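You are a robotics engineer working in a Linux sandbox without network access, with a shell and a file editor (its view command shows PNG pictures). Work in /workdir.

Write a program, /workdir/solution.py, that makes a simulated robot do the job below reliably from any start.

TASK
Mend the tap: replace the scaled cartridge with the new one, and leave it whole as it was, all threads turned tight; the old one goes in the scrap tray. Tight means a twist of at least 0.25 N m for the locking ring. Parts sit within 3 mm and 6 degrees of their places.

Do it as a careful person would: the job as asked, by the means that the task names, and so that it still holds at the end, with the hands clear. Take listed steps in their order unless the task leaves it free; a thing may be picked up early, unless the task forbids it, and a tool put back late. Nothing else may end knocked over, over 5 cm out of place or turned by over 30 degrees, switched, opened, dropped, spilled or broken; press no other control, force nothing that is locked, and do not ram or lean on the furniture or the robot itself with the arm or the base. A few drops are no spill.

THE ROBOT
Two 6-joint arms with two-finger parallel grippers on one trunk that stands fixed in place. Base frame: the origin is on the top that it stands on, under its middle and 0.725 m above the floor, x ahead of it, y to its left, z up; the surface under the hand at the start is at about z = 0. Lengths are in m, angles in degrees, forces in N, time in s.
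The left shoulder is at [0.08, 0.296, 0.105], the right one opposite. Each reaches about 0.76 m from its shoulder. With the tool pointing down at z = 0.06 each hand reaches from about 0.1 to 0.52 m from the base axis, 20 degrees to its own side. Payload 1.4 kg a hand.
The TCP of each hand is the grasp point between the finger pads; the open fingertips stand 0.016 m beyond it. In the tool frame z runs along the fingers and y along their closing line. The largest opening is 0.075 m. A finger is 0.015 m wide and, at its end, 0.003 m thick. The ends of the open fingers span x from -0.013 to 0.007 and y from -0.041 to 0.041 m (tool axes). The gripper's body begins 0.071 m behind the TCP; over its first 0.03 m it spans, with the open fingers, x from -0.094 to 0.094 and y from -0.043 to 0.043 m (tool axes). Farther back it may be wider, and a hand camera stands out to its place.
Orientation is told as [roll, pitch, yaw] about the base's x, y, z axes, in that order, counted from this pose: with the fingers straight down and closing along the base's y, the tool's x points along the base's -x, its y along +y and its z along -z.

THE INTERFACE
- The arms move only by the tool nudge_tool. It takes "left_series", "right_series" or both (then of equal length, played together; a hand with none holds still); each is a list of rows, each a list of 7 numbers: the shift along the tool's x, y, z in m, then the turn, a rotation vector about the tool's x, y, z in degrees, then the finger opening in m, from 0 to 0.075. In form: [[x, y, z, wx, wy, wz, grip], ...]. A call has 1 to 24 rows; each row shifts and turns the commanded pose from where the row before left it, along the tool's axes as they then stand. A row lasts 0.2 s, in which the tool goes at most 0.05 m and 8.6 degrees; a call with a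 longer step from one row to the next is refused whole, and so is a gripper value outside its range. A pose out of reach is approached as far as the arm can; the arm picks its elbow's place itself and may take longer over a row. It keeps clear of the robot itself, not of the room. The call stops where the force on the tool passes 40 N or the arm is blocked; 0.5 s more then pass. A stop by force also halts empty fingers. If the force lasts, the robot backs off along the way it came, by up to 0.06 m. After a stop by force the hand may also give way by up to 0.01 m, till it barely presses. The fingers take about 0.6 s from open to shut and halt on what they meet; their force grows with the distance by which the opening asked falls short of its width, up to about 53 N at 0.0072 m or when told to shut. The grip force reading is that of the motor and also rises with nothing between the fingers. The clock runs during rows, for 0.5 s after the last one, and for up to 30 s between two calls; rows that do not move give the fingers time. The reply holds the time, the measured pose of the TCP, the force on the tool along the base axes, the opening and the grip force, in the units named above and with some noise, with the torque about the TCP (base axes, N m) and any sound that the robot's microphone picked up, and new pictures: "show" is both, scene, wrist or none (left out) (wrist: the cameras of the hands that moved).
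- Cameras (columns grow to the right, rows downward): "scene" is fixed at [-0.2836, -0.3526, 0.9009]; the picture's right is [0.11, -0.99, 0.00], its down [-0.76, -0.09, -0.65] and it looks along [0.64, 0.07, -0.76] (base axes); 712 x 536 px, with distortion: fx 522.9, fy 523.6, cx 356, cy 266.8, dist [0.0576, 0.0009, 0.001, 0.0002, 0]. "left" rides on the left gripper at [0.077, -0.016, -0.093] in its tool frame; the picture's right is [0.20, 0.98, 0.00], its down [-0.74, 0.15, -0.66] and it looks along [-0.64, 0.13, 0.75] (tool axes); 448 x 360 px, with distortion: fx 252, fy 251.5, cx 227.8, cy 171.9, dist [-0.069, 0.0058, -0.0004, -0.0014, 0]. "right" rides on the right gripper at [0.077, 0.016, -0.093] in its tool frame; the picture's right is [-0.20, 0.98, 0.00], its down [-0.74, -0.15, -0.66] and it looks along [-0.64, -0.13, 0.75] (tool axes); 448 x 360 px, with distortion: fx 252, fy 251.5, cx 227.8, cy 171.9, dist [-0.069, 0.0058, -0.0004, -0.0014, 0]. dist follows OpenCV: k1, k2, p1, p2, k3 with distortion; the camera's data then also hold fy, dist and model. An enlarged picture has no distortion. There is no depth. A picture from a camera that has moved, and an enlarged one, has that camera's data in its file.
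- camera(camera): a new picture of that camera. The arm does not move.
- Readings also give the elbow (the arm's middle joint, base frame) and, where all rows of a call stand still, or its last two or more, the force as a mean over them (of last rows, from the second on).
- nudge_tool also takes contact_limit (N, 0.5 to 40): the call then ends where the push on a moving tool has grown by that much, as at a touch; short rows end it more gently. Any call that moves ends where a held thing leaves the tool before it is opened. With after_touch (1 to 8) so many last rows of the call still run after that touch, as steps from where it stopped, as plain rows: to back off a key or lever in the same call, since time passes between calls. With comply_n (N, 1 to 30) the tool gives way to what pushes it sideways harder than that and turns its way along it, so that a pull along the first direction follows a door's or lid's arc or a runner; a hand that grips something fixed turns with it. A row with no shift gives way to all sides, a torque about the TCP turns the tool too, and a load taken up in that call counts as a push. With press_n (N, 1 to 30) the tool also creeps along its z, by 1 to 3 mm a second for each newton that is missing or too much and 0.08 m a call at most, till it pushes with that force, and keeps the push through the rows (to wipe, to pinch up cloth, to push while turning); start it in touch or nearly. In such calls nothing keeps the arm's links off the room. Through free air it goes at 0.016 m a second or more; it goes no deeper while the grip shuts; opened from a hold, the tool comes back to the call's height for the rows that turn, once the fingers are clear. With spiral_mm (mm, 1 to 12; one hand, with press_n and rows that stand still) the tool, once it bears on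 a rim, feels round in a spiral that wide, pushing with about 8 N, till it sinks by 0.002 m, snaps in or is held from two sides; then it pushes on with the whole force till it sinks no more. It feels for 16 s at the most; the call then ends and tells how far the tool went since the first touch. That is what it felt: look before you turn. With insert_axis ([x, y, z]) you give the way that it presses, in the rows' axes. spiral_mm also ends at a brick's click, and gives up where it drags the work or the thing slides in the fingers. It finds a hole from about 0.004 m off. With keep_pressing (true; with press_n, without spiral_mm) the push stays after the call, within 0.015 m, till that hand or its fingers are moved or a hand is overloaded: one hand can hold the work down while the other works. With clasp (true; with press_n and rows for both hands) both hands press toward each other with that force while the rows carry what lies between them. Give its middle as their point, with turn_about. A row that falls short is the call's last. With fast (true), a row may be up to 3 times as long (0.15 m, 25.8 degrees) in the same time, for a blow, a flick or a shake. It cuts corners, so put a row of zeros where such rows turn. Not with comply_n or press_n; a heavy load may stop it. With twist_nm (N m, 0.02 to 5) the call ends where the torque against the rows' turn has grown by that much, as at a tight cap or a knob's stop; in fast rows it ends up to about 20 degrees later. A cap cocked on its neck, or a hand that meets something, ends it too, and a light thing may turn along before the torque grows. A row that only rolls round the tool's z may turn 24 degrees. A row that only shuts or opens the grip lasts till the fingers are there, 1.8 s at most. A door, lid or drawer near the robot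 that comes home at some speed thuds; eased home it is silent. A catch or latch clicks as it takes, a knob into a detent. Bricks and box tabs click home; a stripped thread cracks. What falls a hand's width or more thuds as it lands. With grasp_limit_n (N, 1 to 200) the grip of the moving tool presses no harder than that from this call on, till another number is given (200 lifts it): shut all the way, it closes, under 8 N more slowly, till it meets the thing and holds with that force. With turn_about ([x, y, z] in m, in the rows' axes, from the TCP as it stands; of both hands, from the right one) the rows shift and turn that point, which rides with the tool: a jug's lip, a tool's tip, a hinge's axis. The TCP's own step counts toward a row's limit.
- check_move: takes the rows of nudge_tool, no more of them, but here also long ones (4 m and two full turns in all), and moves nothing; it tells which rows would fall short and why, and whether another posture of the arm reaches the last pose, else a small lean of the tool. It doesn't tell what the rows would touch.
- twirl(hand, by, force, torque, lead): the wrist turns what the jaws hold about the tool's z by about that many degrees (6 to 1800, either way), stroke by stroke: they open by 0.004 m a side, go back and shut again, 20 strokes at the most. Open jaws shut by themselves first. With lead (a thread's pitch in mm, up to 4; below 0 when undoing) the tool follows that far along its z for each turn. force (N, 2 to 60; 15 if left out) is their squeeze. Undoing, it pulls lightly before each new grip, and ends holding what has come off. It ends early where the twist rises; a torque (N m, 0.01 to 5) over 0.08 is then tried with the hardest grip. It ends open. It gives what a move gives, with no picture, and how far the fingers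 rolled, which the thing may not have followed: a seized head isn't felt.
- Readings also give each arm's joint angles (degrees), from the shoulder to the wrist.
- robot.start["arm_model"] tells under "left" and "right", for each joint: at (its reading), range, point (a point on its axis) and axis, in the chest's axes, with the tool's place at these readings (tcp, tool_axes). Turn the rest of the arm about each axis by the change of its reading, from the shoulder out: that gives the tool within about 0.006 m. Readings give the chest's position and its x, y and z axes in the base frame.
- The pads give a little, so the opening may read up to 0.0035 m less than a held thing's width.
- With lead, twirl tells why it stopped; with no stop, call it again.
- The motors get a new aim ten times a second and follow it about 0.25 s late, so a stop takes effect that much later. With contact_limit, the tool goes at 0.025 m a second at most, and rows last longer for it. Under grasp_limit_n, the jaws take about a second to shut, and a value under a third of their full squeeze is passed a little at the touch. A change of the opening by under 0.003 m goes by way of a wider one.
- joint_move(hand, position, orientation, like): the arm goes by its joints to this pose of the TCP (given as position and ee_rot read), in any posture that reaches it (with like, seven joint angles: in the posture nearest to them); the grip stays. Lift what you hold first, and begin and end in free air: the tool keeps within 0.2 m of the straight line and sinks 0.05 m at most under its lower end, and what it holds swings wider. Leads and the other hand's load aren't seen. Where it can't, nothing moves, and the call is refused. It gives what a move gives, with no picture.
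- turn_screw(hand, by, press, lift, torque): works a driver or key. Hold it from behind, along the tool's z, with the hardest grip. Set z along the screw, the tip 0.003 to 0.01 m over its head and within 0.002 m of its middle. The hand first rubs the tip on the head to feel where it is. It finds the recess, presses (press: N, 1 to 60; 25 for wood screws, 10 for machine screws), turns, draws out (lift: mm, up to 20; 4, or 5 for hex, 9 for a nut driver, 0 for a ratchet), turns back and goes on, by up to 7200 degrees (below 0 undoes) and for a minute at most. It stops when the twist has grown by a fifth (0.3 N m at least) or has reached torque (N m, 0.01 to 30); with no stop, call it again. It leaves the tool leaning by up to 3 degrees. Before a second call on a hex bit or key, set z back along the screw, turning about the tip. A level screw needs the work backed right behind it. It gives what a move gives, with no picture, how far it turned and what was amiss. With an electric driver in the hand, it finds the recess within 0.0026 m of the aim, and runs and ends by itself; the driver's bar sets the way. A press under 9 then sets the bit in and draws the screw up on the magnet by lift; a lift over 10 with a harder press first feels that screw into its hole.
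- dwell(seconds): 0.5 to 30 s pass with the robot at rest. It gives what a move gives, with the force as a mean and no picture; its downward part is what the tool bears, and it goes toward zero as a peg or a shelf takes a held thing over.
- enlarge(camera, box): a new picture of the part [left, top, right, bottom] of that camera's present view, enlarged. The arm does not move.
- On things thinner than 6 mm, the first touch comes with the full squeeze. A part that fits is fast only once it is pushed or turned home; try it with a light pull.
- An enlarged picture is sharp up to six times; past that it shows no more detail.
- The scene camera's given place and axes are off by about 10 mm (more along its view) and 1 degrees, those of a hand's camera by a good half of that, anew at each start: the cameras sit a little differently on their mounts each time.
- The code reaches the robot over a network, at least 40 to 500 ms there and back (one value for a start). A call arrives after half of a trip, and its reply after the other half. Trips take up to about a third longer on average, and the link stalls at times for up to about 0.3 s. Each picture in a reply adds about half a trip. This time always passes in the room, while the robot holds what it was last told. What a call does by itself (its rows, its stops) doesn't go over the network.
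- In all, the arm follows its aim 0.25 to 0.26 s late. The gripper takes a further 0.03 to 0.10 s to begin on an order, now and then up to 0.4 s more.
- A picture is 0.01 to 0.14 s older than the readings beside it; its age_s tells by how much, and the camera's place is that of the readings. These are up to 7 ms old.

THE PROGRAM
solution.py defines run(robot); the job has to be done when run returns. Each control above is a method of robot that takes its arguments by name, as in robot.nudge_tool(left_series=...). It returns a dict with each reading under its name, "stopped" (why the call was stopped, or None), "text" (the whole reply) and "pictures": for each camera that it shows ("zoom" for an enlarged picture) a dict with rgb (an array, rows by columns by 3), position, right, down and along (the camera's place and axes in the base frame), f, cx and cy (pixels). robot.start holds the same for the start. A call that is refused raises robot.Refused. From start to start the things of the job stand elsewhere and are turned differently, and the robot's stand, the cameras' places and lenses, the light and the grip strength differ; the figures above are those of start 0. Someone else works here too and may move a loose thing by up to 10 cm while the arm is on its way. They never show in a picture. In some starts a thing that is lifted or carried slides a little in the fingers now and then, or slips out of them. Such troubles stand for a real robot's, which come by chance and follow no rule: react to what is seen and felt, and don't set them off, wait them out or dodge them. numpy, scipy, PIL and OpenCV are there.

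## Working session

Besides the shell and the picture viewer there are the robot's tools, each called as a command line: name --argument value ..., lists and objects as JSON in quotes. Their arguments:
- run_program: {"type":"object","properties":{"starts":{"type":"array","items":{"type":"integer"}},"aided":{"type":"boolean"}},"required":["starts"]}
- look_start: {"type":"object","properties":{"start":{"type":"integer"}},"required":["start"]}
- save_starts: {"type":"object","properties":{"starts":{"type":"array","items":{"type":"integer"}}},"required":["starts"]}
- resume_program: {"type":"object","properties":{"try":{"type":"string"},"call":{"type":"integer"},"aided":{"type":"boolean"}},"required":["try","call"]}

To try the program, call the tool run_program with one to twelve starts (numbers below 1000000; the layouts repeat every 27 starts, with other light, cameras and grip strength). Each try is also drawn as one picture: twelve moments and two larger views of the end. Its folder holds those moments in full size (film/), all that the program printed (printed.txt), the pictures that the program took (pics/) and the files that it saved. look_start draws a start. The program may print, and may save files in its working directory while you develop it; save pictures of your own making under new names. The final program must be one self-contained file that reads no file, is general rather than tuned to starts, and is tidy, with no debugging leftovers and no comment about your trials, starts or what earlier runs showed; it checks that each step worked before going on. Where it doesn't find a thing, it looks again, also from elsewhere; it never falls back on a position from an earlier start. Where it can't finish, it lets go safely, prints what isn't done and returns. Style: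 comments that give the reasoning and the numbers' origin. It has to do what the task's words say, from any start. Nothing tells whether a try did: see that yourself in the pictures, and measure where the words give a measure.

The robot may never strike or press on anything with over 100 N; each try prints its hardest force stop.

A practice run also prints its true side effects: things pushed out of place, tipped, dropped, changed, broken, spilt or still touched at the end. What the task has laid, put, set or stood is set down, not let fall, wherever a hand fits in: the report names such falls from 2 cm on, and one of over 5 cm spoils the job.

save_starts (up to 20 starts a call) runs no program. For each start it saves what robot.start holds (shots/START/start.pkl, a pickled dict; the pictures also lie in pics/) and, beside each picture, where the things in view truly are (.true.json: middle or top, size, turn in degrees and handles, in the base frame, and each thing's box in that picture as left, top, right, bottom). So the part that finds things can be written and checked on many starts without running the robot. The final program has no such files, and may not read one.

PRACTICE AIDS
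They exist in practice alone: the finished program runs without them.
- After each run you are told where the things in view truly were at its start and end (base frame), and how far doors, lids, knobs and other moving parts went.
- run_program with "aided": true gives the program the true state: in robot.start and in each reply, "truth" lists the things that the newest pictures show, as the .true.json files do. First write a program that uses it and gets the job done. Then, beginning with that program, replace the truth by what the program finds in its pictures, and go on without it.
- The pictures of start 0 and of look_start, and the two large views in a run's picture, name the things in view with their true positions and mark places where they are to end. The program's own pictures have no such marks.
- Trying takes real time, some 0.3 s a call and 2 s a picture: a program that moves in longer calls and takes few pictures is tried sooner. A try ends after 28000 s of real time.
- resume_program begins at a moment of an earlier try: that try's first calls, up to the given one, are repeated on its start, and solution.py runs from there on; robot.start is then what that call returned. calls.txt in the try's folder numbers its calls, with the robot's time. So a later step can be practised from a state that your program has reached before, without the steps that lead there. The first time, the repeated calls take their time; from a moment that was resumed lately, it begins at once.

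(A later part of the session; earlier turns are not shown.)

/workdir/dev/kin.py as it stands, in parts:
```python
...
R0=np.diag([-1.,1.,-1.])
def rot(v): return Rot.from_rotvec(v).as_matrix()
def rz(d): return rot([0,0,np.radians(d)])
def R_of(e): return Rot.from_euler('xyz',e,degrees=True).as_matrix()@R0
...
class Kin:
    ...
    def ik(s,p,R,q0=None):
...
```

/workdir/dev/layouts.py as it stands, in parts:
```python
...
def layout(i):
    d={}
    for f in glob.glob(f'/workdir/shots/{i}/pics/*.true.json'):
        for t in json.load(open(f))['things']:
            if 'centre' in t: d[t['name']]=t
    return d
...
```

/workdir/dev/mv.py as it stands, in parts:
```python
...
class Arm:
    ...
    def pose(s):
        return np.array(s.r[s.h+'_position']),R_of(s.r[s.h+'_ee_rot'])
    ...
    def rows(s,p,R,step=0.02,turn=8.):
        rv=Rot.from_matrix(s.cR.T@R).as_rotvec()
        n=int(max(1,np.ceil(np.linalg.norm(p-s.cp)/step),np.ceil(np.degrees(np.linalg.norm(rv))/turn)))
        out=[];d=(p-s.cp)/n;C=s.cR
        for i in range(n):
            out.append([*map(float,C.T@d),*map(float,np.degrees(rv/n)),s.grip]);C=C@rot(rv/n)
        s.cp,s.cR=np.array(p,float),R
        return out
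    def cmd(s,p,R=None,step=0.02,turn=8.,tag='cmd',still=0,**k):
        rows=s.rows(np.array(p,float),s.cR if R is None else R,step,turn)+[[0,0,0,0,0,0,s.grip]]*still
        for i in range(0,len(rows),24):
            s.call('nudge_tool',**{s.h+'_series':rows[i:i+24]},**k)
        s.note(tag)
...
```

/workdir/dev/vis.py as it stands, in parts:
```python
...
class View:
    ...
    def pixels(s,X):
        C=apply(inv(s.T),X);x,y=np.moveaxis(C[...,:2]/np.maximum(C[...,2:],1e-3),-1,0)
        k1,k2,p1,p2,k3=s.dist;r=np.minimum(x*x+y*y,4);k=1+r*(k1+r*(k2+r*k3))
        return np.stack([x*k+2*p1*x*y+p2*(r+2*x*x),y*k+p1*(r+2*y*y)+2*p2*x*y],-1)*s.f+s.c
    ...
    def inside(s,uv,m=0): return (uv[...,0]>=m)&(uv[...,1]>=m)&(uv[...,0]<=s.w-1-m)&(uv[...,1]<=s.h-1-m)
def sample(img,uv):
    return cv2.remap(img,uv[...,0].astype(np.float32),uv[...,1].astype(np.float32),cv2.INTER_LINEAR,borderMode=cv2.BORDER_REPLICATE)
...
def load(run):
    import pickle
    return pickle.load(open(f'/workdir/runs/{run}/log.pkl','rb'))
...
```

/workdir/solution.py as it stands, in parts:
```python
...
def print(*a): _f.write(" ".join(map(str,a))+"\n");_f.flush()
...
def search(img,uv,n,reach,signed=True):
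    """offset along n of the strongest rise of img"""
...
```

View /tmp/m4.png

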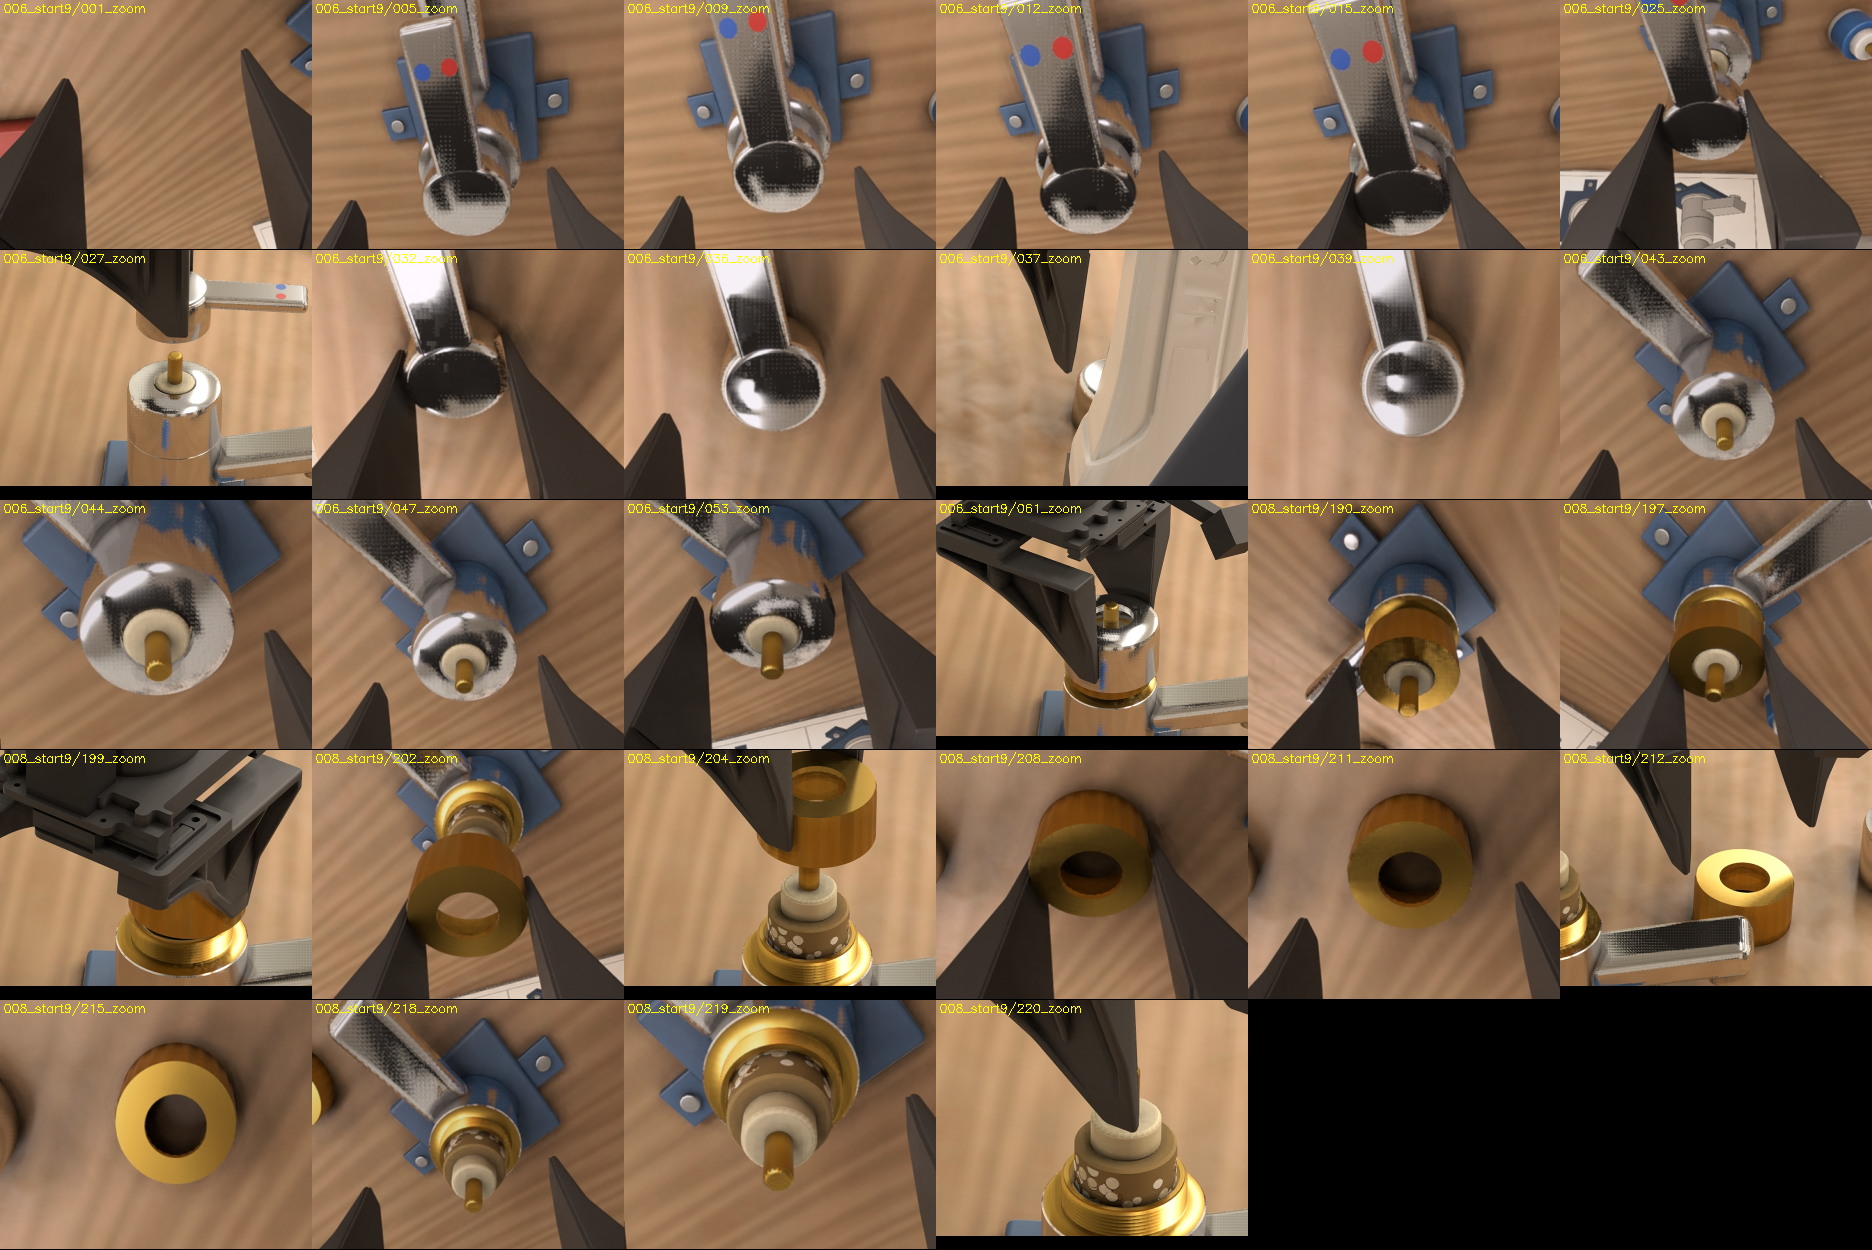

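```bash
cd /workdir
cat > /tmp/c1.py <<'E'
exec(open('/workdir/dev/kin.py').read());exec(open('/workdir/dev/vis.py').read())
import sys,pickle;sys.path.insert(0,'/workdir/dev')
from layouts import layout
np.set_printoptions(precision=2,suppress=True,linewidth=200)
ims=[]
for i in range(27):
    s=pickle.load(open(f'/workdir/shots/{i}/start.pkl','rb'));d=layout(i)
    for cam in('scene','right','left'):
        v=View(s['pictures'][cam]);c=cv2.GaussianBlur(v.rgb,(0,0),.7)+4
        uv=np.stack([np.log(c[...,0]/c[...,1]),np.log(c[...,2]/c[...,1])],-1)
        g=np.stack(np.meshgrid(np.arange(.05,.6,.01),np.arange(-.5,.5,.01),[0]),-1).reshape(-1,3);px=v.pixels(g);px=px[v.inside(px)]
        a=sample(uv,px[None])[0];o=a[:,0]-a[:,1];a=a[o>np.percentile(o,80)-.25];w=np.median(a,0)
        if cam=='scene': print(i,'wood',w,np.percentile(a-w,[3,97],axis=0).T.ravel(),end=' | ')
        else: print(cam[0],w,end=' ')
        r=uv-w
        if cam=='scene':
            def near(n,z,f):
                if n not in d: return None
                p=v.pixels(np.array([*d[n]['centre'][:2],z])).astype(int);q=r[max(0,p[1]-25):p[1]+25,max(0,p[0]-25):p[0]+25].reshape(-1,2)
                if not len(q): return None
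                return np.median(q[np.argsort(-q@f)[:30]],0)
            print('cart',near('new cartridge',.02,[-1,1]),'plate',near('cover dome',.006,[-1,1]),'tray',near('scrap tray',.01,[1,0]),end=' ')
    print()
E
python3 /tmp/c1.py
```

```text
0 wood [ 0.25 -0.26] [-0.05  0.03 -0.04  0.1 ] | cart [-0.63  0.65] plate [-0.48  0.54] tray [0.91 0.08] r [ 0.27 -0.25] l [ 0.23 -0.25] 
1 wood [ 0.27 -0.3 ] [-0.05  0.03 -0.04  0.08] | cart [-0.63  0.65] plate [-0.47  0.53] tray [0.78 0.08] r [ 0.23 -0.27] l [ 0.25 -0.3 ] 
2 wood [ 0.25 -0.28] [-0.06  0.02 -0.02  0.1 ] | cart [-0.59  0.63] plate [-0.43  0.51] tray [0.65 0.14] r [ 0.27 -0.32] l [ 0.28 -0.32] 
3 wood [ 0.26 -0.29] [-0.05  0.44 -0.05  0.19] | cart [-0.62  0.64] plate [-0.47  0.52] tray [0.52 0.19] r [ 0.15 -0.2 ] l [ 0.16 -0.18] 
4 wood [ 0.26 -0.32] [-0.06  0.03 -0.04  0.08] | cart [-0.65  0.65] plate [-0.51  0.54] tray [0.65 0.05] r [ 0.31 -0.32] l [ 0.29 -0.35] 
5 wood [ 0.18 -0.23] [-0.06  0.02 -0.04  0.09] | cart [-0.57  0.62] plate [-0.48  0.52] tray [0.75 0.13] r [ 0.19 -0.25] l [ 0.24 -0.28] 
6 wood [ 0.21 -0.27] [-0.05  0.44 -0.03  0.17] | cart None plate [-0.49  0.53] tray [0.81 0.14] r [ 0.19 -0.28] l [ 0.2  -0.27] 
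7 wood [ 0.25 -0.31] [-0.06  0.03 -0.04  0.09] | cart [-0.55  0.62] plate [-0.52  0.55] tray [0.74 0.04] r [ 0.21 -0.28] l [ 0.31 -0.35] 
8 wood [ 0.27 -0.31] [-0.06  0.02 -0.04  0.09] | cart [-0.61  0.64] plate [-0.46  0.53] tray [0.7  0.14] r [ 0.22 -0.27] l [ 0.23 -0.27] 
9 wood [ 0.27 -0.32] [-0.07  0.03 -0.07  0.09] | cart [-0.58  0.6 ] plate [-0.47  0.5 ] tray [0.69 0.06] r [ 0.28 -0.31] l [ 0.29 -0.36] 
10 wood [ 0.32 -0.34] [-0.04  0.03 -0.03  0.12] | cart [-0.65  0.67] plate [-0.48  0.54] tray [0.73 0.14] r [ 0.2  -0.28] l [ 0.25 -0.28] 
11 wood [ 0.2  -0.26] [-0.05  0.4  -0.04  0.16] | cart [-0.64  0.65] plate [-0.47  0.51] tray [0.69 0.14] r [ 0.12 -0.18] l [ 0.16 -0.19] 
12 wood [ 0.17 -0.22] [-0.03  0.42 -0.06  0.13] | cart [-0.53  0.54] plate [-0.56  0.53] tray [ 0.85 -0.01] r [ 0.07 -0.11] l [ 0.17 -0.22] 
13 wood [ 0.3  -0.33] [-0.05  0.03 -0.04  0.09] | cart [-0.58  0.64] plate [-0.48  0.53] tray [0.77 0.09] r [ 0.29 -0.29] l [ 0.31 -0.34] 
14 wood [ 0.24 -0.29] [-0.05  0.28 -0.04  0.13] | cart [-0.62  0.66] plate [-0.49  0.53] tray [0.9  0.08] r [ 0.23 -0.24] l [ 0.22 -0.26] 
15 wood [ 0.19 -0.2 ] [-0.04  0.02 -0.03  0.07] | cart [-0.61  0.65] plate [-0.48  0.53] tray [0.86 0.15] r [ 0.17 -0.18] l [ 0.21 -0.2 ] 
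16 wood [ 0.18 -0.22] [-0.07  0.54 -0.03  0.17] | cart [-0.34  0.48] plate [-0.47  0.53] tray [0.66 0.14] r [ 0.18 -0.23] l [ 0.18 -0.22] 
17 wood [ 0.22 -0.23] [-0.04  0.18 -0.03  0.13] | cart [-0.53  0.61] plate [-0.47  0.53] tray [0.65 0.18] r [ 0.16 -0.18] l [ 0.2  -0.24] 
18 wood [ 0.16 -0.26] [-0.05  0.03 -0.03  0.12] | cart [-0.71  0.68] plate [-0.49  0.54] tray [0.73 0.16] r [ 0.25 -0.3 ] l [ 0.26 -0.32] 
19 wood [ 0.23 -0.31] [-0.04  0.02 -0.04  0.07] | cart [-0.58  0.65] plate [-0.5   0.55] tray [0.82 0.1 ] r [ 0.19 -0.26] l [ 0.24 -0.3 ] 
20 wood [ 0.24 -0.31] [-0.07  0.03 -0.03  0.11] | cart [-0.64  0.64] plate [-0.46  0.51] tray [0.81 0.1 ] r [ 0.21 -0.24] l [ 0.2  -0.25] 
21 wood [ 0.27 -0.3 ] [-0.06  0.04 -0.03  0.13] | cart [-0.53  0.6 ] plate [-0.45  0.51] tray [0.77 0.11] r [ 0.28 -0.31] l [ 0.28 -0.32] 
22 wood [ 0.14 -0.17] [-0.06  0.04 -0.06  0.09] | cart [-0.62  0.6 ] plate [-0.37  0.43] tray [0.76 0.1 ] r [ 0.12 -0.18] l [ 0.18 -0.23] 
23 wood [ 0.23 -0.25] [-0.07  0.03 -0.04  0.11] | cart [-0.62  0.63] plate [-0.47  0.52] tray [0.88 0.1 ] r [ 0.2  -0.23] l [ 0.24 -0.27] 
24 wood [ 0.23 -0.28] [-0.04  0.03 -0.03  0.06] | cart [-0.65  0.67] plate [-0.48  0.54] tray [-0.07  0.28] r [ 0.19 -0.23] l [ 0.23 -0.29] 
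25 wood [ 0.23 -0.22] [-0.05  0.43 -0.04  0.16] | cart [-0.65  0.65] plate [-0.5   0.55] tray [0.84 0.15] r [ 0.28 -0.22] l [ 0.21 -0.21] 
26 wood [ 0.21 -0.29] [-0.06  0.03 -0.05  0.11] | cart [-0.65  0.64] plate [-0.51  0.54] tray [0.36 0.15] r [ 0.27 -0.31] l [ 0.25 -0.31] 
```

```bash
cd /workdir; cat > /tmp/f1.py <<'E'
exec(open('/workdir/dev/kin.py').read())
import re,pickle,sys
np.set_printoptions(precision=2,suppress=True,linewidth=200)
s=pickle.load(open('/workdir/shots/9/start.pkl','rb'));K=Kin(s,'right')
q0=None
for l in open(f'/workdir/runs/{sys.argv[1]}/log.txt'):
    m=re.match(r'(\S+)\s+t=(\S+) p=\[(.*?)\] e=\[(.*?)\] cmd-p=\[(.*?)\] cR=\[(.*?)\] F=\[(.*?)\] T=\[(.*?)\]',l)
    if not m: continue
    f=lambda i:np.array(m[i].replace(',',' ').split(),float)
    p=f(3)/1000;R=R_of(f(4));q,e=K.ik(p,R);qc,e2=K.ik(p+f(5)/1000,rot(np.radians(f(6)))@R,q)
    if q0 is not None: print(f'{m[1]:8s}','dcmd',qc-qc0,'dq',q-q0,'off',qc-q,'F',f(7))
    q0=q;qc0=qc
E
python3 /tmp/f1.py 006_start9 | head -50; grep -i -B1 -A3 "check_move" runs/005_start12/calls.txt | head; python3 - <<'E'
import pickle
for e in pickle.load(open('/workdir/runs/005_start12/log.pkl','rb')):
    if 'check' in e[0]: print(e[1],e[2])
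L=pickle.load(open('/workdir/runs/005_start12/log.pkl','rb'));print([e[0] for e in L]);print(L[-3][2]['text'])
E
```

```text
goto0    dcmd [ 31.87   3.58  -2.95  -1.09   0.39 -12.83] dq [ 31.81   3.37  -2.84  -0.63   0.23 -12.29] off [ 0.07  0.29 -0.27 -0.28  0.18 -0.53] F [ 0.8 -0.8  0.5]
goto1    dcmd [ 0.07  0.22 -0.09 -0.45  0.22 -0.53] dq [ 0.26  0.6  -0.41 -0.19  0.23 -0.64] off [-0.12 -0.09  0.05 -0.54  0.17 -0.42] F [-0.7 -0.3 -0.9]
goto0    dcmd [-0.85  4.69 -3.21 -0.34 -3.46 -0.19] dq [-0.54  4.06 -2.39 -1.11 -2.89 -0.27] off [-0.43  0.54 -0.77  0.24 -0.41 -0.34] F [-2.1 -0.2 -1. ]
goto1    dcmd [-0.3   0.57 -0.76  0.69 -0.55 -0.02] dq [-0.42  0.94 -1.13  0.66 -0.65 -0.04] off [-0.32  0.16 -0.39  0.27 -0.31 -0.32] F [-2.  -1.1 -1.3]
goto0    dcmd [ 0.04 -0.65  7.22 -6.52 -0.09  0.23] dq [ 0.02 -0.15  6.49 -6.03  0.06  0.02] off [-0.3  -0.34  0.33 -0.22 -0.45 -0.11] F [2.3 0.  0.8]
goto1    dcmd [ 0.06 -0.45  0.67 -0.45 -0.05  0.26] dq [ 0.06 -0.3   0.53 -0.24 -0.01  0.26] off [-0.3  -0.49  0.47 -0.43 -0.49 -0.11] F [2.8 1.  0.8]
fingers  dcmd [ 0.    0.04 -0.04  0.05  0.   -0.01] dq [-0.17 -0.19  0.22  0.09 -0.85  0.  ] off [-0.13 -0.25  0.2  -0.47  0.36 -0.12] F [ 0.3  1.4 -0.1]
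pull     dcmd [-0.07 -0.05 -1.08  1.1  -0.02 -0.07] dq [-0.01 -0.02  0.    0.11  0.05 -0.01] off [-0.19 -0.28 -0.88  0.52  0.29 -0.18] F [-1.5  1.6 -3.7]
pull     dcmd [-0.04  0.01 -1.15  1.14  0.   -0.04] dq [-0.07 -0.   -1.47  1.48  0.   -0.07] off [-0.17 -0.26 -0.56  0.18  0.29 -0.16] F [-0.7  0.4 -3.6]
pull     dcmd [-0.04  0.01 -1.15  1.12  0.04 -0.04] dq [-0.07  0.07 -1.03  1.02 -0.09 -0.07] off [-0.14 -0.32 -0.67  0.29  0.41 -0.13] F [-1.7  1.2 -1.9]
pull     dcmd [-0.04  0.06 -1.2   1.15  0.   -0.04] dq [-0.02 -0.05 -1.1   1.15  0.   -0.02] off [-0.16 -0.22 -0.78  0.29  0.41 -0.15] F [-1.6  0.9 -2.8]
pull     dcmd [-0.08  0.09 -1.25  1.18 -0.04 -0.08] dq [-0.14 -0.   -1.35  0.78  0.03 -0.13] off [-0.11 -0.12 -0.68  0.69  0.34 -0.1 ] F [-1.5  0.  -2.7]
pull     dcmd [-0.05  0.04 -1.19  1.12  0.01 -0.05] dq [-0.07  0.01 -1.51  1.37  0.04 -0.06] off [-0.09 -0.09 -0.35  0.44  0.32 -0.08] F [-1.1  0.  -2.2]
pull     dcmd [-0.05  0.16 -1.33  1.21 -0.01 -0.05] dq [-0.17  0.09 -1.18  1.23 -0.04 -0.07] off [ 0.03 -0.02 -0.5   0.42  0.34 -0.06] F [-3.6 -0.6 -3.3]
pull     dcmd [-0.04  0.13 -1.28  1.15  0.04 -0.04] dq [-0.12  0.16 -1.33  0.96 -0.01 -0.11] off [ 0.11 -0.05 -0.45  0.61  0.39  0.01] F [-2.  -0.5 -1.5]
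goto0    dcmd [-68.28  -3.06   3.25  -0.2   -0.08  -0.07] dq [-67.97  -3.04   2.91   0.01   0.49  -0.46] off [-0.2  -0.07 -0.11  0.4  -0.19  0.4 ] F [-2.3  2.8 -2.6]
goto0    dcmd [ -0.19   2.43  22.31 -24.54  -0.45   0.6 ] dq [ -0.05   2.47  21.7  -23.98  -0.45   0.83] off [-0.34 -0.1   0.5  -0.17 -0.18  0.16] F [-0.6  0.1 -0.4]
down     dcmd [ 0.    2.94  4.91 -7.85  0.    0.  ] dq [-0.14  1.66  3.07 -4.74 -0.    0.06] off [-0.2   1.17  2.34 -3.28 -0.18  0.1 ] F [ 1.3 -1.   0.3]
fingers  dcmd [ 0.2  -1.17 -2.34  3.28  0.18 -0.1 ] dq [-0.03 -0.02  0.03 -0.    0.   -0.03] off [ 0.03  0.02 -0.03  0.   -0.    0.03] F [ 0.3 -0.7  1. ]
clear    dcmd [ 0.   -2.7  -6.24  9.    0.01  0.  ] dq [-0.09 -2.58 -5.68  8.75 -0.07  0.  ] off [ 0.13 -0.1  -0.59  0.25  0.08  0.03] F [ 0.5  0.6 -0.9]
goto0    dcmd [  0.04  -1.05 -19.24  20.21   0.01   0.04] dq [  0.05  -1.38 -19.04  20.18  -0.01   0.15] off [ 0.12  0.23 -0.79  0.27  0.1  -0.08] F [-1.8  3.2 -1.8]
goto0    dcmd [64.1  -0.02  1.63 -1.44  1.07 24.98] dq [63.64 -0.12  0.61 -0.79  0.7  24.72] off [ 0.58  0.33  0.23 -0.38  0.47  0.19] F [-2.8 -0.9 -1.6]
goto1    dcmd [ 0.79  0.27  0.8  -0.69  0.32  0.7 ] dq [ 0.94  0.19  0.35 -0.49  0.2   0.44] off [ 0.43  0.41  0.68 -0.58  0.59  0.44] F [-0.7 -0.5  0.3]
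goto0    dcmd [ 0.64  3.24  2.14 -5.57 -0.39  0.64] dq [ 0.79  3.02  2.4  -5.47 -0.12  0.9 ] off [ 0.28  0.63  0.42 -0.68  0.32  0.18] F [3.4 0.7 2.2]
goto1    dcmd [-0.13  0.15 -0.11 -0.14 -0.25 -0.13] dq [-0.03  0.31  0.01 -0.21 -0.19 -0.03] off [ 0.17  0.47  0.3  -0.62  0.27  0.08] F [-0.9 -0.6 -0.8]
goto0    dcmd [ 0.08  0.83  8.87 -9.94 -0.04  0.18] dq [ 0.18  0.89  8.54 -9.75  0.08  0.18] off [ 0.08  0.42  0.63 -0.81  0.15  0.08] F [-0.1  0.   1.2]
goto1    dcmd [-0.1  -0.11  0.43 -0.15 -0.11 -0.01] dq [-0.12 -0.13  0.71 -0.48  0.   -0.02] off [ 0.09  0.44  0.34 -0.47  0.03  0.09] F [3.1 1.3 0.6]
goto2    dcmd [ 0.05 -0.07 -0.19  0.24 -0.07  0.05] dq [ 0.1   0.06 -0.03  0.07  0.   -0.  ] off [ 0.05  0.31  0.18 -0.31 -0.05  0.14] F [ 0.3  0.2 -0.4]
goto3    dcmd [-0.05 -0.03 -0.26  0.27 -0.05  0.05] dq [ 0.    0.09 -0.12  0.22  0.01  0.1 ] off [-0.    0.19  0.03 -0.25 -0.1   0.09] F [-3.1 -0.6 -1.1]
fingers  dcmd [-0.01 -0.05  0.05 -0.05 -0.02 -0.  ] dq [-0.06 -0.1  -0.02 -0.08 -0.61  0.34] off [ 0.04  0.25  0.1  -0.23  0.49 -0.25] F [-1.2  0.7  0.4]
pull     dcmd [-0.02 -0.11 -0.56  0.67  0.03 -0.02] dq [-0.1  -0.02  0.05  0.07  0.   -0.  ] off [ 0.12  0.16 -0.5   0.37  0.52 -0.27] F [-0.9  0.5 -2.8]
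pull     dcmd [-0.06 -0.12 -0.55  0.65 -0.07 -0.06] dq [-0.01  0.08 -0.64  0.66  0.   -0.01] off [ 0.08 -0.03 -0.42  0.36  0.44 -0.31] F [-0.4 -0.7 -1.2]
pull     dcmd [-0.   -0.09 -0.58  0.67  0.07  0.  ] dq [-0.    0.07 -0.79  1.03  0.02 -0.2 ] off [ 0.08 -0.19 -0.21  0.    0.5  -0.11] F [ 0.5  1.4 -0.3]
pull     dcmd [-0.05 -0.09 -0.58  0.67 -0.02 -0.05] dq [-0.06 -0.06 -0.64  0.61  0.   -0.16] off [ 0.09 -0.22 -0.15  0.06  0.47  0.  ] F [-0.1  1.2 -1.7]
pull     dcmd [-0.02 -0.08 -0.59  0.67  0.03 -0.02] dq [-0.12 -0.05 -0.56  0.73  0.01 -0.22] off [ 0.18 -0.25 -0.17  0.01  0.49  0.19] F [-0.5  0.7 -1.3]
['look', 'look', 'look', 'nudge_tool', 'nudge_tool', 'nudge_tool', 'look', 'look', 'nudge_tool', 'nudge_tool', 'look', 'look', 'nudge_tool', 'nudge_tool', 'look', 'look', 'nudge_tool', 'look', 'nudge_tool', 'look', 'nudge_tool', 'look']
1.73 times; it has an f, cx and cy of its own
```

```bash
cd /workdir; grep -l check runs/*/calls.txt; grep -h -i "row\|check" runs/003*/printed.txt runs/004*/printed.txt runs/005*/printed.txt | cut -c1-500 | head -20; python3 - <<'E'
import pickle,re
seen=set()
for r in ['005_start12','005_start25','006_start9','007_start9','008_start9','009_start9']:
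  for e in pickle.load(open(f'/workdir/runs/{r}/log.pkl','rb')):
    for l in e[2]['text'].split('\n')+[str(e[2]['stopped'])]:
        k=re.sub(r'[-\d.]+','#',l)[:100]
        if k not in seen: seen.add(k);print(l[:400])
E
cat > /tmp/r1.py <<'E'
exec(open('/workdir/dev/kin.py').read())
import pickle
s=pickle.load(open('/workdir/shots/9/start.pkl','rb'));K=Kin(s,'right')
K.rng=K.rng+[1.5,-1.5]
for yaw in(0,60,90):
  print('yaw',yaw)
  for z in(.022,.04,.08,.11,.14,.16,.18,.2):
    o=[]
    for pitch in(-4,0,10,20,30,40,50):
        ok=[r for r in np.arange(.06,.72,.01) if K.ik(np.array([.06+r,-.3,z]),rot([0,-np.radians(pitch),0])@rz(yaw)@R0)[1]<1e-4]
        o.append(f'{pitch}:{ok[0]:.2f}-{ok[-1]:.2f}' if ok else f'{pitch}:   none  ')
    print(z,*o)
E
python3 /tmp/r1.py
```

```text
4.52 times; it has an f, cx and cy of its own
None
time: 2.2
left_position: [0.3314, 0.2964, 0.1558]
left_ee_rot: [-0.2, -0.5, -0.2]
left_wrist_force: [1.8, -0.4, 0.9]
left_ft_torque: [0.01, -0.02, -0.02]
left_opening: 0.075
left_grasp_force: 0.1
left_joint angles: [0.6, 9.4, 0.0, 87.3, 82.8, 89.8, 0.4]
left_elbow: [0.1222, 0.2979, 0.3667]
right_position: [0.396, -0.2965, 0.1225]
right_ee_rot: [0.3, 1.6, 0.0]
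right_wrist_force: [0.5, -0.6, -0.2]
right_ft_torque: [-0.02, -0.01, -0.01]
right_opening: 0.0747
right_grasp_force: 0.1
right_joint angles: [0.4, 25.8, 0.0, 73.6, 82.1, 89.7, 0.4]
right_elbow: [0.1952, -0.3001, 0.3431]
left joints allow a turn about the tool's z of: [120.0, -120.0]
chest position: [-0.0, 0.0001, 0.1051]
chest axes: [[1.0, 0.0, 0.0], [0.0, 1.0, 0.0], [0.0, 0.0, 1.0]]
taken
left_mean force: [0.59, 0.21, -0.22]
right_mean force: [-0.07, 0.03, -0.07]
right joints allow a turn about the tool's z of: [120.0, -120.0]
heard: pop
stopped in row 10 (right hand): the force on the tool changed by as much as was asked; the commanded pose now lies on the row's line, as far along as the tool got
fingers rolled: -151.0
strokes: 5
stopped: the twist at the wrist rose to the torque asked for
the twist at the wrist rose to the torque asked for
yaw 0
0.022 -4:0.06-0.44 0:0.06-0.46 10:0.06-0.50 20:0.06-0.55 30:0.06-0.59 40:0.11-0.64 50:0.15-0.68
0.04 -4:0.06-0.43 0:0.06-0.45 10:0.06-0.50 20:0.06-0.54 30:0.06-0.59 40:0.10-0.63 50:0.15-0.67
0.08 -4:0.06-0.39 0:0.06-0.42 10:0.06-0.48 20:0.06-0.53 30:0.06-0.57 40:0.07-0.62 50:0.12-0.66
0.11 -4:0.06-0.36 0:0.06-0.39 10:0.06-0.46 20:0.06-0.51 30:0.06-0.56 40:0.06-0.60 50:0.10-0.65
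0.14 -4:0.11-0.31 0:0.10-0.35 10:0.08-0.43 20:0.07-0.49 30:0.06-0.54 40:0.06-0.59 50:0.06-0.64
0.16 -4:   none   0:0.15-0.30 10:0.10-0.41 20:0.08-0.48 30:0.07-0.53 40:0.06-0.58 50:0.06-0.63
0.18 -4:   none   0:   none   10:0.13-0.38 20:0.10-0.46 30:0.08-0.51 40:0.06-0.56 50:0.06-0.62
0.2 -4:   none   0:   none   10:0.18-0.33 20:0.12-0.44 30:0.09-0.50 40:0.07-0.55 50:0.06-0.60
yaw 60
0.022 -4:0.06-0.46 0:0.06-0.48 10:0.06-0.53 20:0.06-0.57 30:0.06-0.61 40:0.08-0.65 50:0.06-0.69
0.04 -4:0.06-0.45 0:0.06-0.47 10:0.06-0.52 20:0.06-0.56 30:0.07-0.61 40:0.09-0.65 50:0.11-0.69
0.08 -4:0.06-0.41 0:0.06-0.44 10:0.06-0.50 20:0.06-0.55 30:0.08-0.59 40:0.10-0.64 50:0.12-0.68
0.11 -4:0.08-0.38 0:0.07-0.41 10:0.06-0.48 20:0.07-0.53 30:0.09-0.58 40:0.10-0.63 50:0.12-0.67
0.14 -4:0.13-0.32 0:0.12-0.37 10:0.09-0.46 20:0.08-0.52 30:0.09-0.56 40:0.11-0.61 50:0.13-0.66
0.16 -4:   none   0:0.16-0.32 10:0.12-0.43 20:0.10-0.50 30:0.10-0.55 40:0.11-0.60 50:0.13-0.65
0.18 -4:   none   0:   none   10:0.15-0.40 20:0.11-0.48 30:0.11-0.54 40:0.12-0.59 50:0.13-0.64
0.2 -4:   none   0:   none   10:0.19-0.36 20:0.13-0.46 30:0.12-0.52 40:0.12-0.58 50:0.13-0.63
yaw 90
0.022 -4:0.06-0.48 0:0.06-0.50 10:0.06-0.55 20:0.06-0.59 30:0.06-0.63 40:0.06-0.67 50:0.06-0.71
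0.04 -4:0.06-0.47 0:0.06-0.49 10:0.06-0.54 20:0.06-0.59 30:0.07-0.63 40:0.08-0.67 50:0.06-0.71
0.08 -4:0.06-0.43 0:0.06-0.46 10:0.06-0.52 20:0.07-0.57 30:0.09-0.62 40:0.11-0.66 50:0.13-0.70
0.11 -4:0.10-0.40 0:0.09-0.43 10:0.08-0.51 20:0.09-0.56 30:0.10-0.60 40:0.12-0.65 50:0.13-0.69
0.14 -4:0.16-0.34 0:0.14-0.39 10:0.11-0.48 20:0.10-0.54 30:0.11-0.59 40:0.12-0.64 50:0.14-0.68
0.16 -4:   none   0:0.18-0.34 10:0.13-0.46 20:0.11-0.53 30:0.12-0.58 40:0.13-0.63 50:0.14-0.67
0.18 -4:   none   0:   none   10:0.16-0.43 20:0.13-0.51 30:0.12-0.56 40:0.13-0.61 50:0.14-0.66
0.2 -4:   none   0:   none   10:0.20-0.39 20:0.15-0.49 30:0.13-0.55 40:0.14-0.60 50:0.15-0.65
```

```bash
cd /workdir; cat > dev/e7.py <<'E'
import time,builtins
def run(robot):
    st=robot.start;T=st['truth'];T=T if isinstance(T,list) else T['things']
    d={t['name']:np.array(t['centre']) for t in T if 'centre' in t}
    builtins.print(time.time())
    tap=d['cover dome'];h='right' if tap[1]<0 else 'left';a=Arm(robot,h);base=np.array([.06,-.3 if h=='right' else .3,0])
    def chk(P,z,yaws,pitch=0):
        az=np.degrees(np.arctan2(*(P-base)[1::-1]));cp,cR=a.pose();rows=[]
        def row(p,R):
            nonlocal cp,cR
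            rows.append([*map(float,cR.T@(p-cp)),*map(float,Rot.from_matrix(cR.T@R).as_rotvec(degrees=True)),.075]);cp,cR=p,R
        row(base+[.2,0,.14],R0);row(base+rz(az)@[.2,0,.14],rz(az)@R0)
        for y in yaws: row(np.array([*P[:2],z]),rz(az)@rot([0,-np.radians(pitch),0])@rz(y)@R0)
        r=robot.check_move(**{h+'_series':rows});builtins.print(P,z,yaws,{k:v for k,v in r.items() if k not in('truth',)})
    chk(tap,.076,[0,50,80,105,0,-50,-80,-105])
    if 'new cartridge' in d: chk(d['new cartridge'],.035,[0,30,60,90,0,-30,-60,-90])
    a.cmd(a.cp+[0,0,.02],step=.001,tag='x')
    builtins.print(time.time(),[k for k in a.r.keys()])
E
cat dev/kin.py dev/mv.py dev/e7.py > solution.py
```

```text
(no output)
```

run_program --starts '[11,12,3,16]' --aided true

```text
start 11: the program ran to its end; ended at 5 s after 3 calls; force stops 0; side effects: none; picture: runs/010_start11/film.png
truly, at the start (base frame, m): new cartridge middle [0.019, -0.114, 0.033], turned 5.0 degrees; cover dome middle [0.125, -0.15, 0.07], turned 90.0 degrees; tap handle middle [0.153, -0.15, 0.103], turned 90.0 degrees; scrap tray top [0.308, 0.235, 0.004], turned 117.0 degrees; scrap tray middle [0.308, 0.235, 0.011], turned 117.0 degrees
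truly, at the end (base frame, m): new cartridge middle [0.019, -0.114, 0.033], turned 5.0 degrees; cover dome middle [0.125, -0.15, 0.07], turned 90.0 degrees; tap handle middle [0.153, -0.15, 0.103], turned 90.0 degrees; scrap tray top [0.308, 0.235, 0.004], turned 117.0 degrees; scrap tray middle [0.308, 0.235, 0.011], turned 117.0 degrees
1797869698.8229458
[ 0.1 -0.1  0.1] 0.076 [0, 50, 80, 105, 0, -50, -80, -105] {'stopped': None, 'text': 'every row is in reach', 'every row is in reach': '', 'pictures': {}}
[ 0.  -0.1  0. ] 0.035 [0, 30, 60, 90, 0, -30, -60, -90] {'stopped': None, 'text': "right hand would fall short: row 3, 4, 5, 6, 7, 8, 9, 10 (row 3: the arm would meet the robot's body; short by 0.062 m and 0.0 degrees; another posture of the arm reaches the last pose)", 'right hand would fall short': "row 3, 4, 5, 6, 7, 8, 9, 10 (row 3: the arm would meet the robot's body; short by 0.062 m and 0.0 degrees; another posture of the arm reaches the last pose)", 'pictures': {}}
1797869703.644507 ['stopped', 'text', 'time', 'left_position', 'left_ee_rot', 'left_wrist_force', 'left_ft_torque', 'left_opening', 'left_grasp_force', 'left_joint angles', 'left_elbow', 'right_position', 'right_ee_rot', 'right_wrist_force', 'right_ft_torque', 'right_opening', 'right_grasp_force', 'right_joint angles', 'right_elbow', "right joints allow a turn about the tool's z of", 'chest position', 'chest axes', 'truth', 'pictures']

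start 12: the program ran to its end; ended at 5 s after 3 calls; force stops 0; side effects: none; picture: runs/010_start12/film.png
truly, at the start (base frame, m): new cartridge middle [0.137, 0.023, 0.033], turned -75.0 degrees; cover dome middle [0.124, 0.159, 0.07], turned 45.0 degrees; tap handle middle [0.144, 0.139, 0.103], turned 45.0 degrees; scrap tray top [0.561, 0.315, 0.004], turned 72.0 degrees; scrap tray middle [0.561, 0.315, 0.011], turned 72.0 degrees
truly, at the end (base frame, m): new cartridge middle [0.137, 0.023, 0.033], turned -75.0 degrees; cover dome middle [0.124, 0.159, 0.07], turned 45.0 degrees; tap handle middle [0.144, 0.139, 0.103], turned 45.0 degrees; scrap tray top [0.561, 0.315, 0.004], turned 72.0 degrees; scrap tray middle [0.561, 0.315, 0.011], turned 72.0 degrees
1797869698.8618913
[0.1 0.2 0.1] 0.076 [0, 50, 80, 105, 0, -50, -80, -105] {'stopped': None, 'text': 'every row is in reach', 'every row is in reach': '', 'pictures': {}}
[0.1 0.  0. ] 0.035 [0, 30, 60, 90, 0, -30, -60, -90] {'stopped': None, 'text': "left hand would fall short: row 9, 10 (row 9: the arm would meet the robot's body; short by 0.001 m and 7.0 degrees; another posture of the arm reaches the last pose)", 'left hand would fall short': "row 9, 10 (row 9: the arm would meet the robot's body; short by 0.001 m and 7.0 degrees; another posture of the arm reaches the last pose)", 'pictures': {}}
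1797869702.5749295 ['stopped', 'text', 'time', 'left_position', 'left_ee_rot', 'left_wrist_force', 'left_ft_torque', 'left_opening', 'left_grasp_force', 'left_joint angles', 'left_elbow', 'right_position', 'right_ee_rot', 'right_wrist_force', 'right_ft_torque', 'right_opening', 'right_grasp_force', 'right_joint angles', 'right_elbow', "left joints allow a turn about the tool's z of", 'chest position', 'chest axes', 'truth', 'pictures']

start 3: the program ran to its end; ended at 5 s after 3 calls; force stops 0; side effects: none; picture: runs/010_start3/film.png
truly, at the start (base frame, m): new cartridge middle [0.15, -0.194, 0.033], turned -129.0 degrees; cover dome middle [0.075, -0.1, 0.07], turned 90.0 degrees; tap handle middle [0.103, -0.1, 0.103], turned 90.0 degrees; scrap tray top [0.274, 0.252, 0.004], turned 93.0 degrees; scrap tray middle [0.274, 0.252, 0.011], turned 93.0 degrees
truly, at the end (base frame, m): new cartridge middle [0.15, -0.194, 0.033], turned -129.0 degrees; cover dome middle [0.075, -0.1, 0.07], turned 90.0 degrees; tap handle middle [0.103, -0.1, 0.103], turned 90.0 degrees; scrap tray top [0.274, 0.252, 0.004], turned 93.0 degrees; scrap tray middle [0.274, 0.252, 0.011], turned 93.0 degrees
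1797869695.6631439
[ 0.1 -0.1  0.1] 0.076 [0, 50, 80, 105, 0, -50, -80, -105] {'stopped': None, 'text': 'every row is in reach', 'every row is in reach': '', 'pictures': {}}
[ 0.1 -0.2  0. ] 0.035 [0, 30, 60, 90, 0, -30, -60, -90] {'stopped': None, 'text': "right hand would fall short: row 3, 4, 5, 6, 7, 8 (row 3: the arm would meet the robot's body; short by 0.023 m and 0.0 degrees; another posture of the arm reaches the last pose)", 'right hand would fall short': "row 3, 4, 5, 6, 7, 8 (row 3: the arm would meet the robot's body; short by 0.023 m and 0.0 degrees; another posture of the arm reaches the last pose)", 'pictures': {}}
1797869699.8585174 ['stopped', 'text', 'time', 'left_position', 'left_ee_rot', 'left_wrist_force', 'left_ft_torque', 'left_opening', 'left_grasp_force', 'left_joint angles', 'left_elbow', 'right_position', 'right_ee_rot', 'right_wrist_force', 'right_ft_torque', 'right_opening', 'right_grasp_force', 'right_joint angles', 'right_elbow', "right joints allow a turn about the tool's z of", 'chest position', 'chest axes', 'truth', 'pictures']

start 16: the program ran to its end; ended at 5 s after 3 calls; force stops 0; side effects: none; picture: runs/010_start16/film.png
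truly, at the start (base frame, m): new cartridge middle [0.092, 0.04, 0.033], turned 117.0 degrees; cover dome middle [0.23, -0.194, 0.07], turned -45.0 degrees; tap handle middle [0.21, -0.214, 0.103], turned -45.0 degrees; scrap tray top [0.372, -0.45, 0.004], turned -74.0 degrees; scrap tray middle [0.372, -0.45, 0.011], turned -74.0 degrees; leaflet middle [0.372, 0.071, 0.133], turned -42.0 degrees
truly, at the end (base frame, m): new cartridge middle [0.092, 0.04, 0.033], turned 117.0 degrees; cover dome middle [0.23, -0.194, 0.07], turned -45.0 degrees; tap handle middle [0.21, -0.214, 0.103], turned -45.0 degrees; scrap tray top [0.372, -0.45, 0.004], turned -74.0 degrees; scrap tray middle [0.372, -0.45, 0.011], turned -74.0 degrees; leaflet middle [0.372, 0.071, 0.133], turned -42.0 degrees
1797869698.2419984
[ 0.2 -0.2  0.1] 0.076 [0, 50, 80, 105, 0, -50, -80, -105] {'stopped': None, 'text': 'every row is in reach', 'every row is in reach': '', 'pictures': {}}
[0.1 0.  0. ] 0.035 [0, 30, 60, 90, 0, -30, -60, -90] {'stopped': None, 'text': "right hand would fall short: row 3, 4, 5, 6, 7, 8, 9, 10 (row 3: the arm would meet the robot's body; short by 0.049 m and 0.0 degrees; another posture of the arm reaches the last pose)", 'right hand would fall short': "row 3, 4, 5, 6, 7, 8, 9, 10 (row 3: the arm would meet the robot's body; short by 0.049 m and 0.0 degrees; another posture of the arm reaches the last pose)", 'pictures': {}}
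1797869702.6380901 ['stopped', 'text', 'time', 'left_position', 'left_ee_rot', 'left_wrist_force', 'left_ft_torque', 'left_opening', 'left_grasp_force', 'left_joint angles', 'left_elbow', 'right_position', 'right_ee_rot', 'right_wrist_force', 'right_ft_torque', 'right_opening', 'right_grasp_force', 'right_joint angles', 'right_elbow', "right joints allow a turn about the tool's z of", 'chest position', 'chest axes', 'truth', 'pictures']
```

```bash
cd /workdir
cat > dev/e8.py <<'E'
import re
def run(robot):
    h='right';a=Arm(robot,h);base=np.array([.06,-.3,0]);out=[]
    rs=np.arange(.08,.45,.02)
    for z,pitch,side in((.035,0,0),(.16,10,0),(.035,25,0),(.035,-20,0)):
      for yaw in ((-100,-60,0,60,100) if pitch in(0,10) else (0,)):
        for az in range(30,131,10):
            cp,cR=a.pose();rows=[]
            def row(p,R):
                nonlocal cp,cR
                rows.append([*map(float,cR.T@(p-cp)),*map(float,Rot.from_matrix(cR.T@R).as_rotvec(degrees=True)),.075]);cp,cR=p,R
            Q=rot([0,-np.radians(pitch),0])@rz(yaw)@R0
            row(base+[.2,0,z],Q);row(base+rz(az/2)@[.17,0,z],rz(az/2)@Q);row(base+rz(az)@[.15,0,z],rz(az)@Q)
            for r in rs: row(base+rz(az)@[r,0,z],rz(az)@Q)
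            t=robot.check_move(**{h+'_series':rows})['text']
            m=re.search(r'row ([\d, ]+)\(',t);bad=[int(x) for x in m[1].split(',')] if m else []
            print(z,pitch,f'{yaw:4d} {az:4d}',''.join('#' if i+4 in bad else '.' for i in range(len(rs))),t[t.find('('):][:90] if m else '')
E
cat dev/kin.py dev/mv.py dev/e8.py > solution.py
```

```text
(no output)
```

run_program --starts '[11,16]' --aided true

```text
start 11: the program ran to its end; ended at 24 s after 132 calls; force stops 0; side effects: none; picture: runs/011_start11/film.png
truly, at the start (base frame, m): new cartridge middle [0.019, -0.114, 0.033], turned 5.0 degrees; cover dome middle [0.125, -0.15, 0.07], turned 90.0 degrees; tap handle middle [0.153, -0.15, 0.103], turned 90.0 degrees; scrap tray top [0.308, 0.235, 0.004], turned 117.0 degrees; scrap tray middle [0.308, 0.235, 0.011], turned 117.0 degrees
truly, at the end (base frame, m): new cartridge middle [0.019, -0.114, 0.033], turned 5.0 degrees; cover dome middle [0.125, -0.15, 0.07], turned 90.0 degrees; tap handle middle [0.153, -0.15, 0.103], turned 90.0 degrees; scrap tray top [0.308, 0.235, 0.004], turned 117.0 degrees; scrap tray middle [0.308, 0.235, 0.011], turned 117.0 degrees

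start 16: the program ran to its end; ended at 11 s after 132 calls; force stops 0; side effects: none; picture: runs/011_start16/film.png
truly, at the start (base frame, m): new cartridge middle [0.092, 0.04, 0.033], turned 117.0 degrees; cover dome middle [0.23, -0.194, 0.07], turned -45.0 degrees; tap handle middle [0.21, -0.214, 0.103], turned -45.0 degrees; scrap tray top [0.372, -0.45, 0.004], turned -74.0 degrees; scrap tray middle [0.372, -0.45, 0.011], turned -74.0 degrees; leaflet middle [0.372, 0.071, 0.133], turned -42.0 degrees
truly, at the end (base frame, m): new cartridge middle [0.092, 0.04, 0.033], turned 117.0 degrees; cover dome middle [0.23, -0.194, 0.07], turned -45.0 degrees; tap handle middle [0.21, -0.214, 0.103], turned -45.0 degrees; scrap tray top [0.372, -0.45, 0.004], turned -74.0 degrees; scrap tray middle [0.372, -0.45, 0.011], turned -74.0 degrees; leaflet middle [0.372, 0.071, 0.133], turned -42.0 degrees
```

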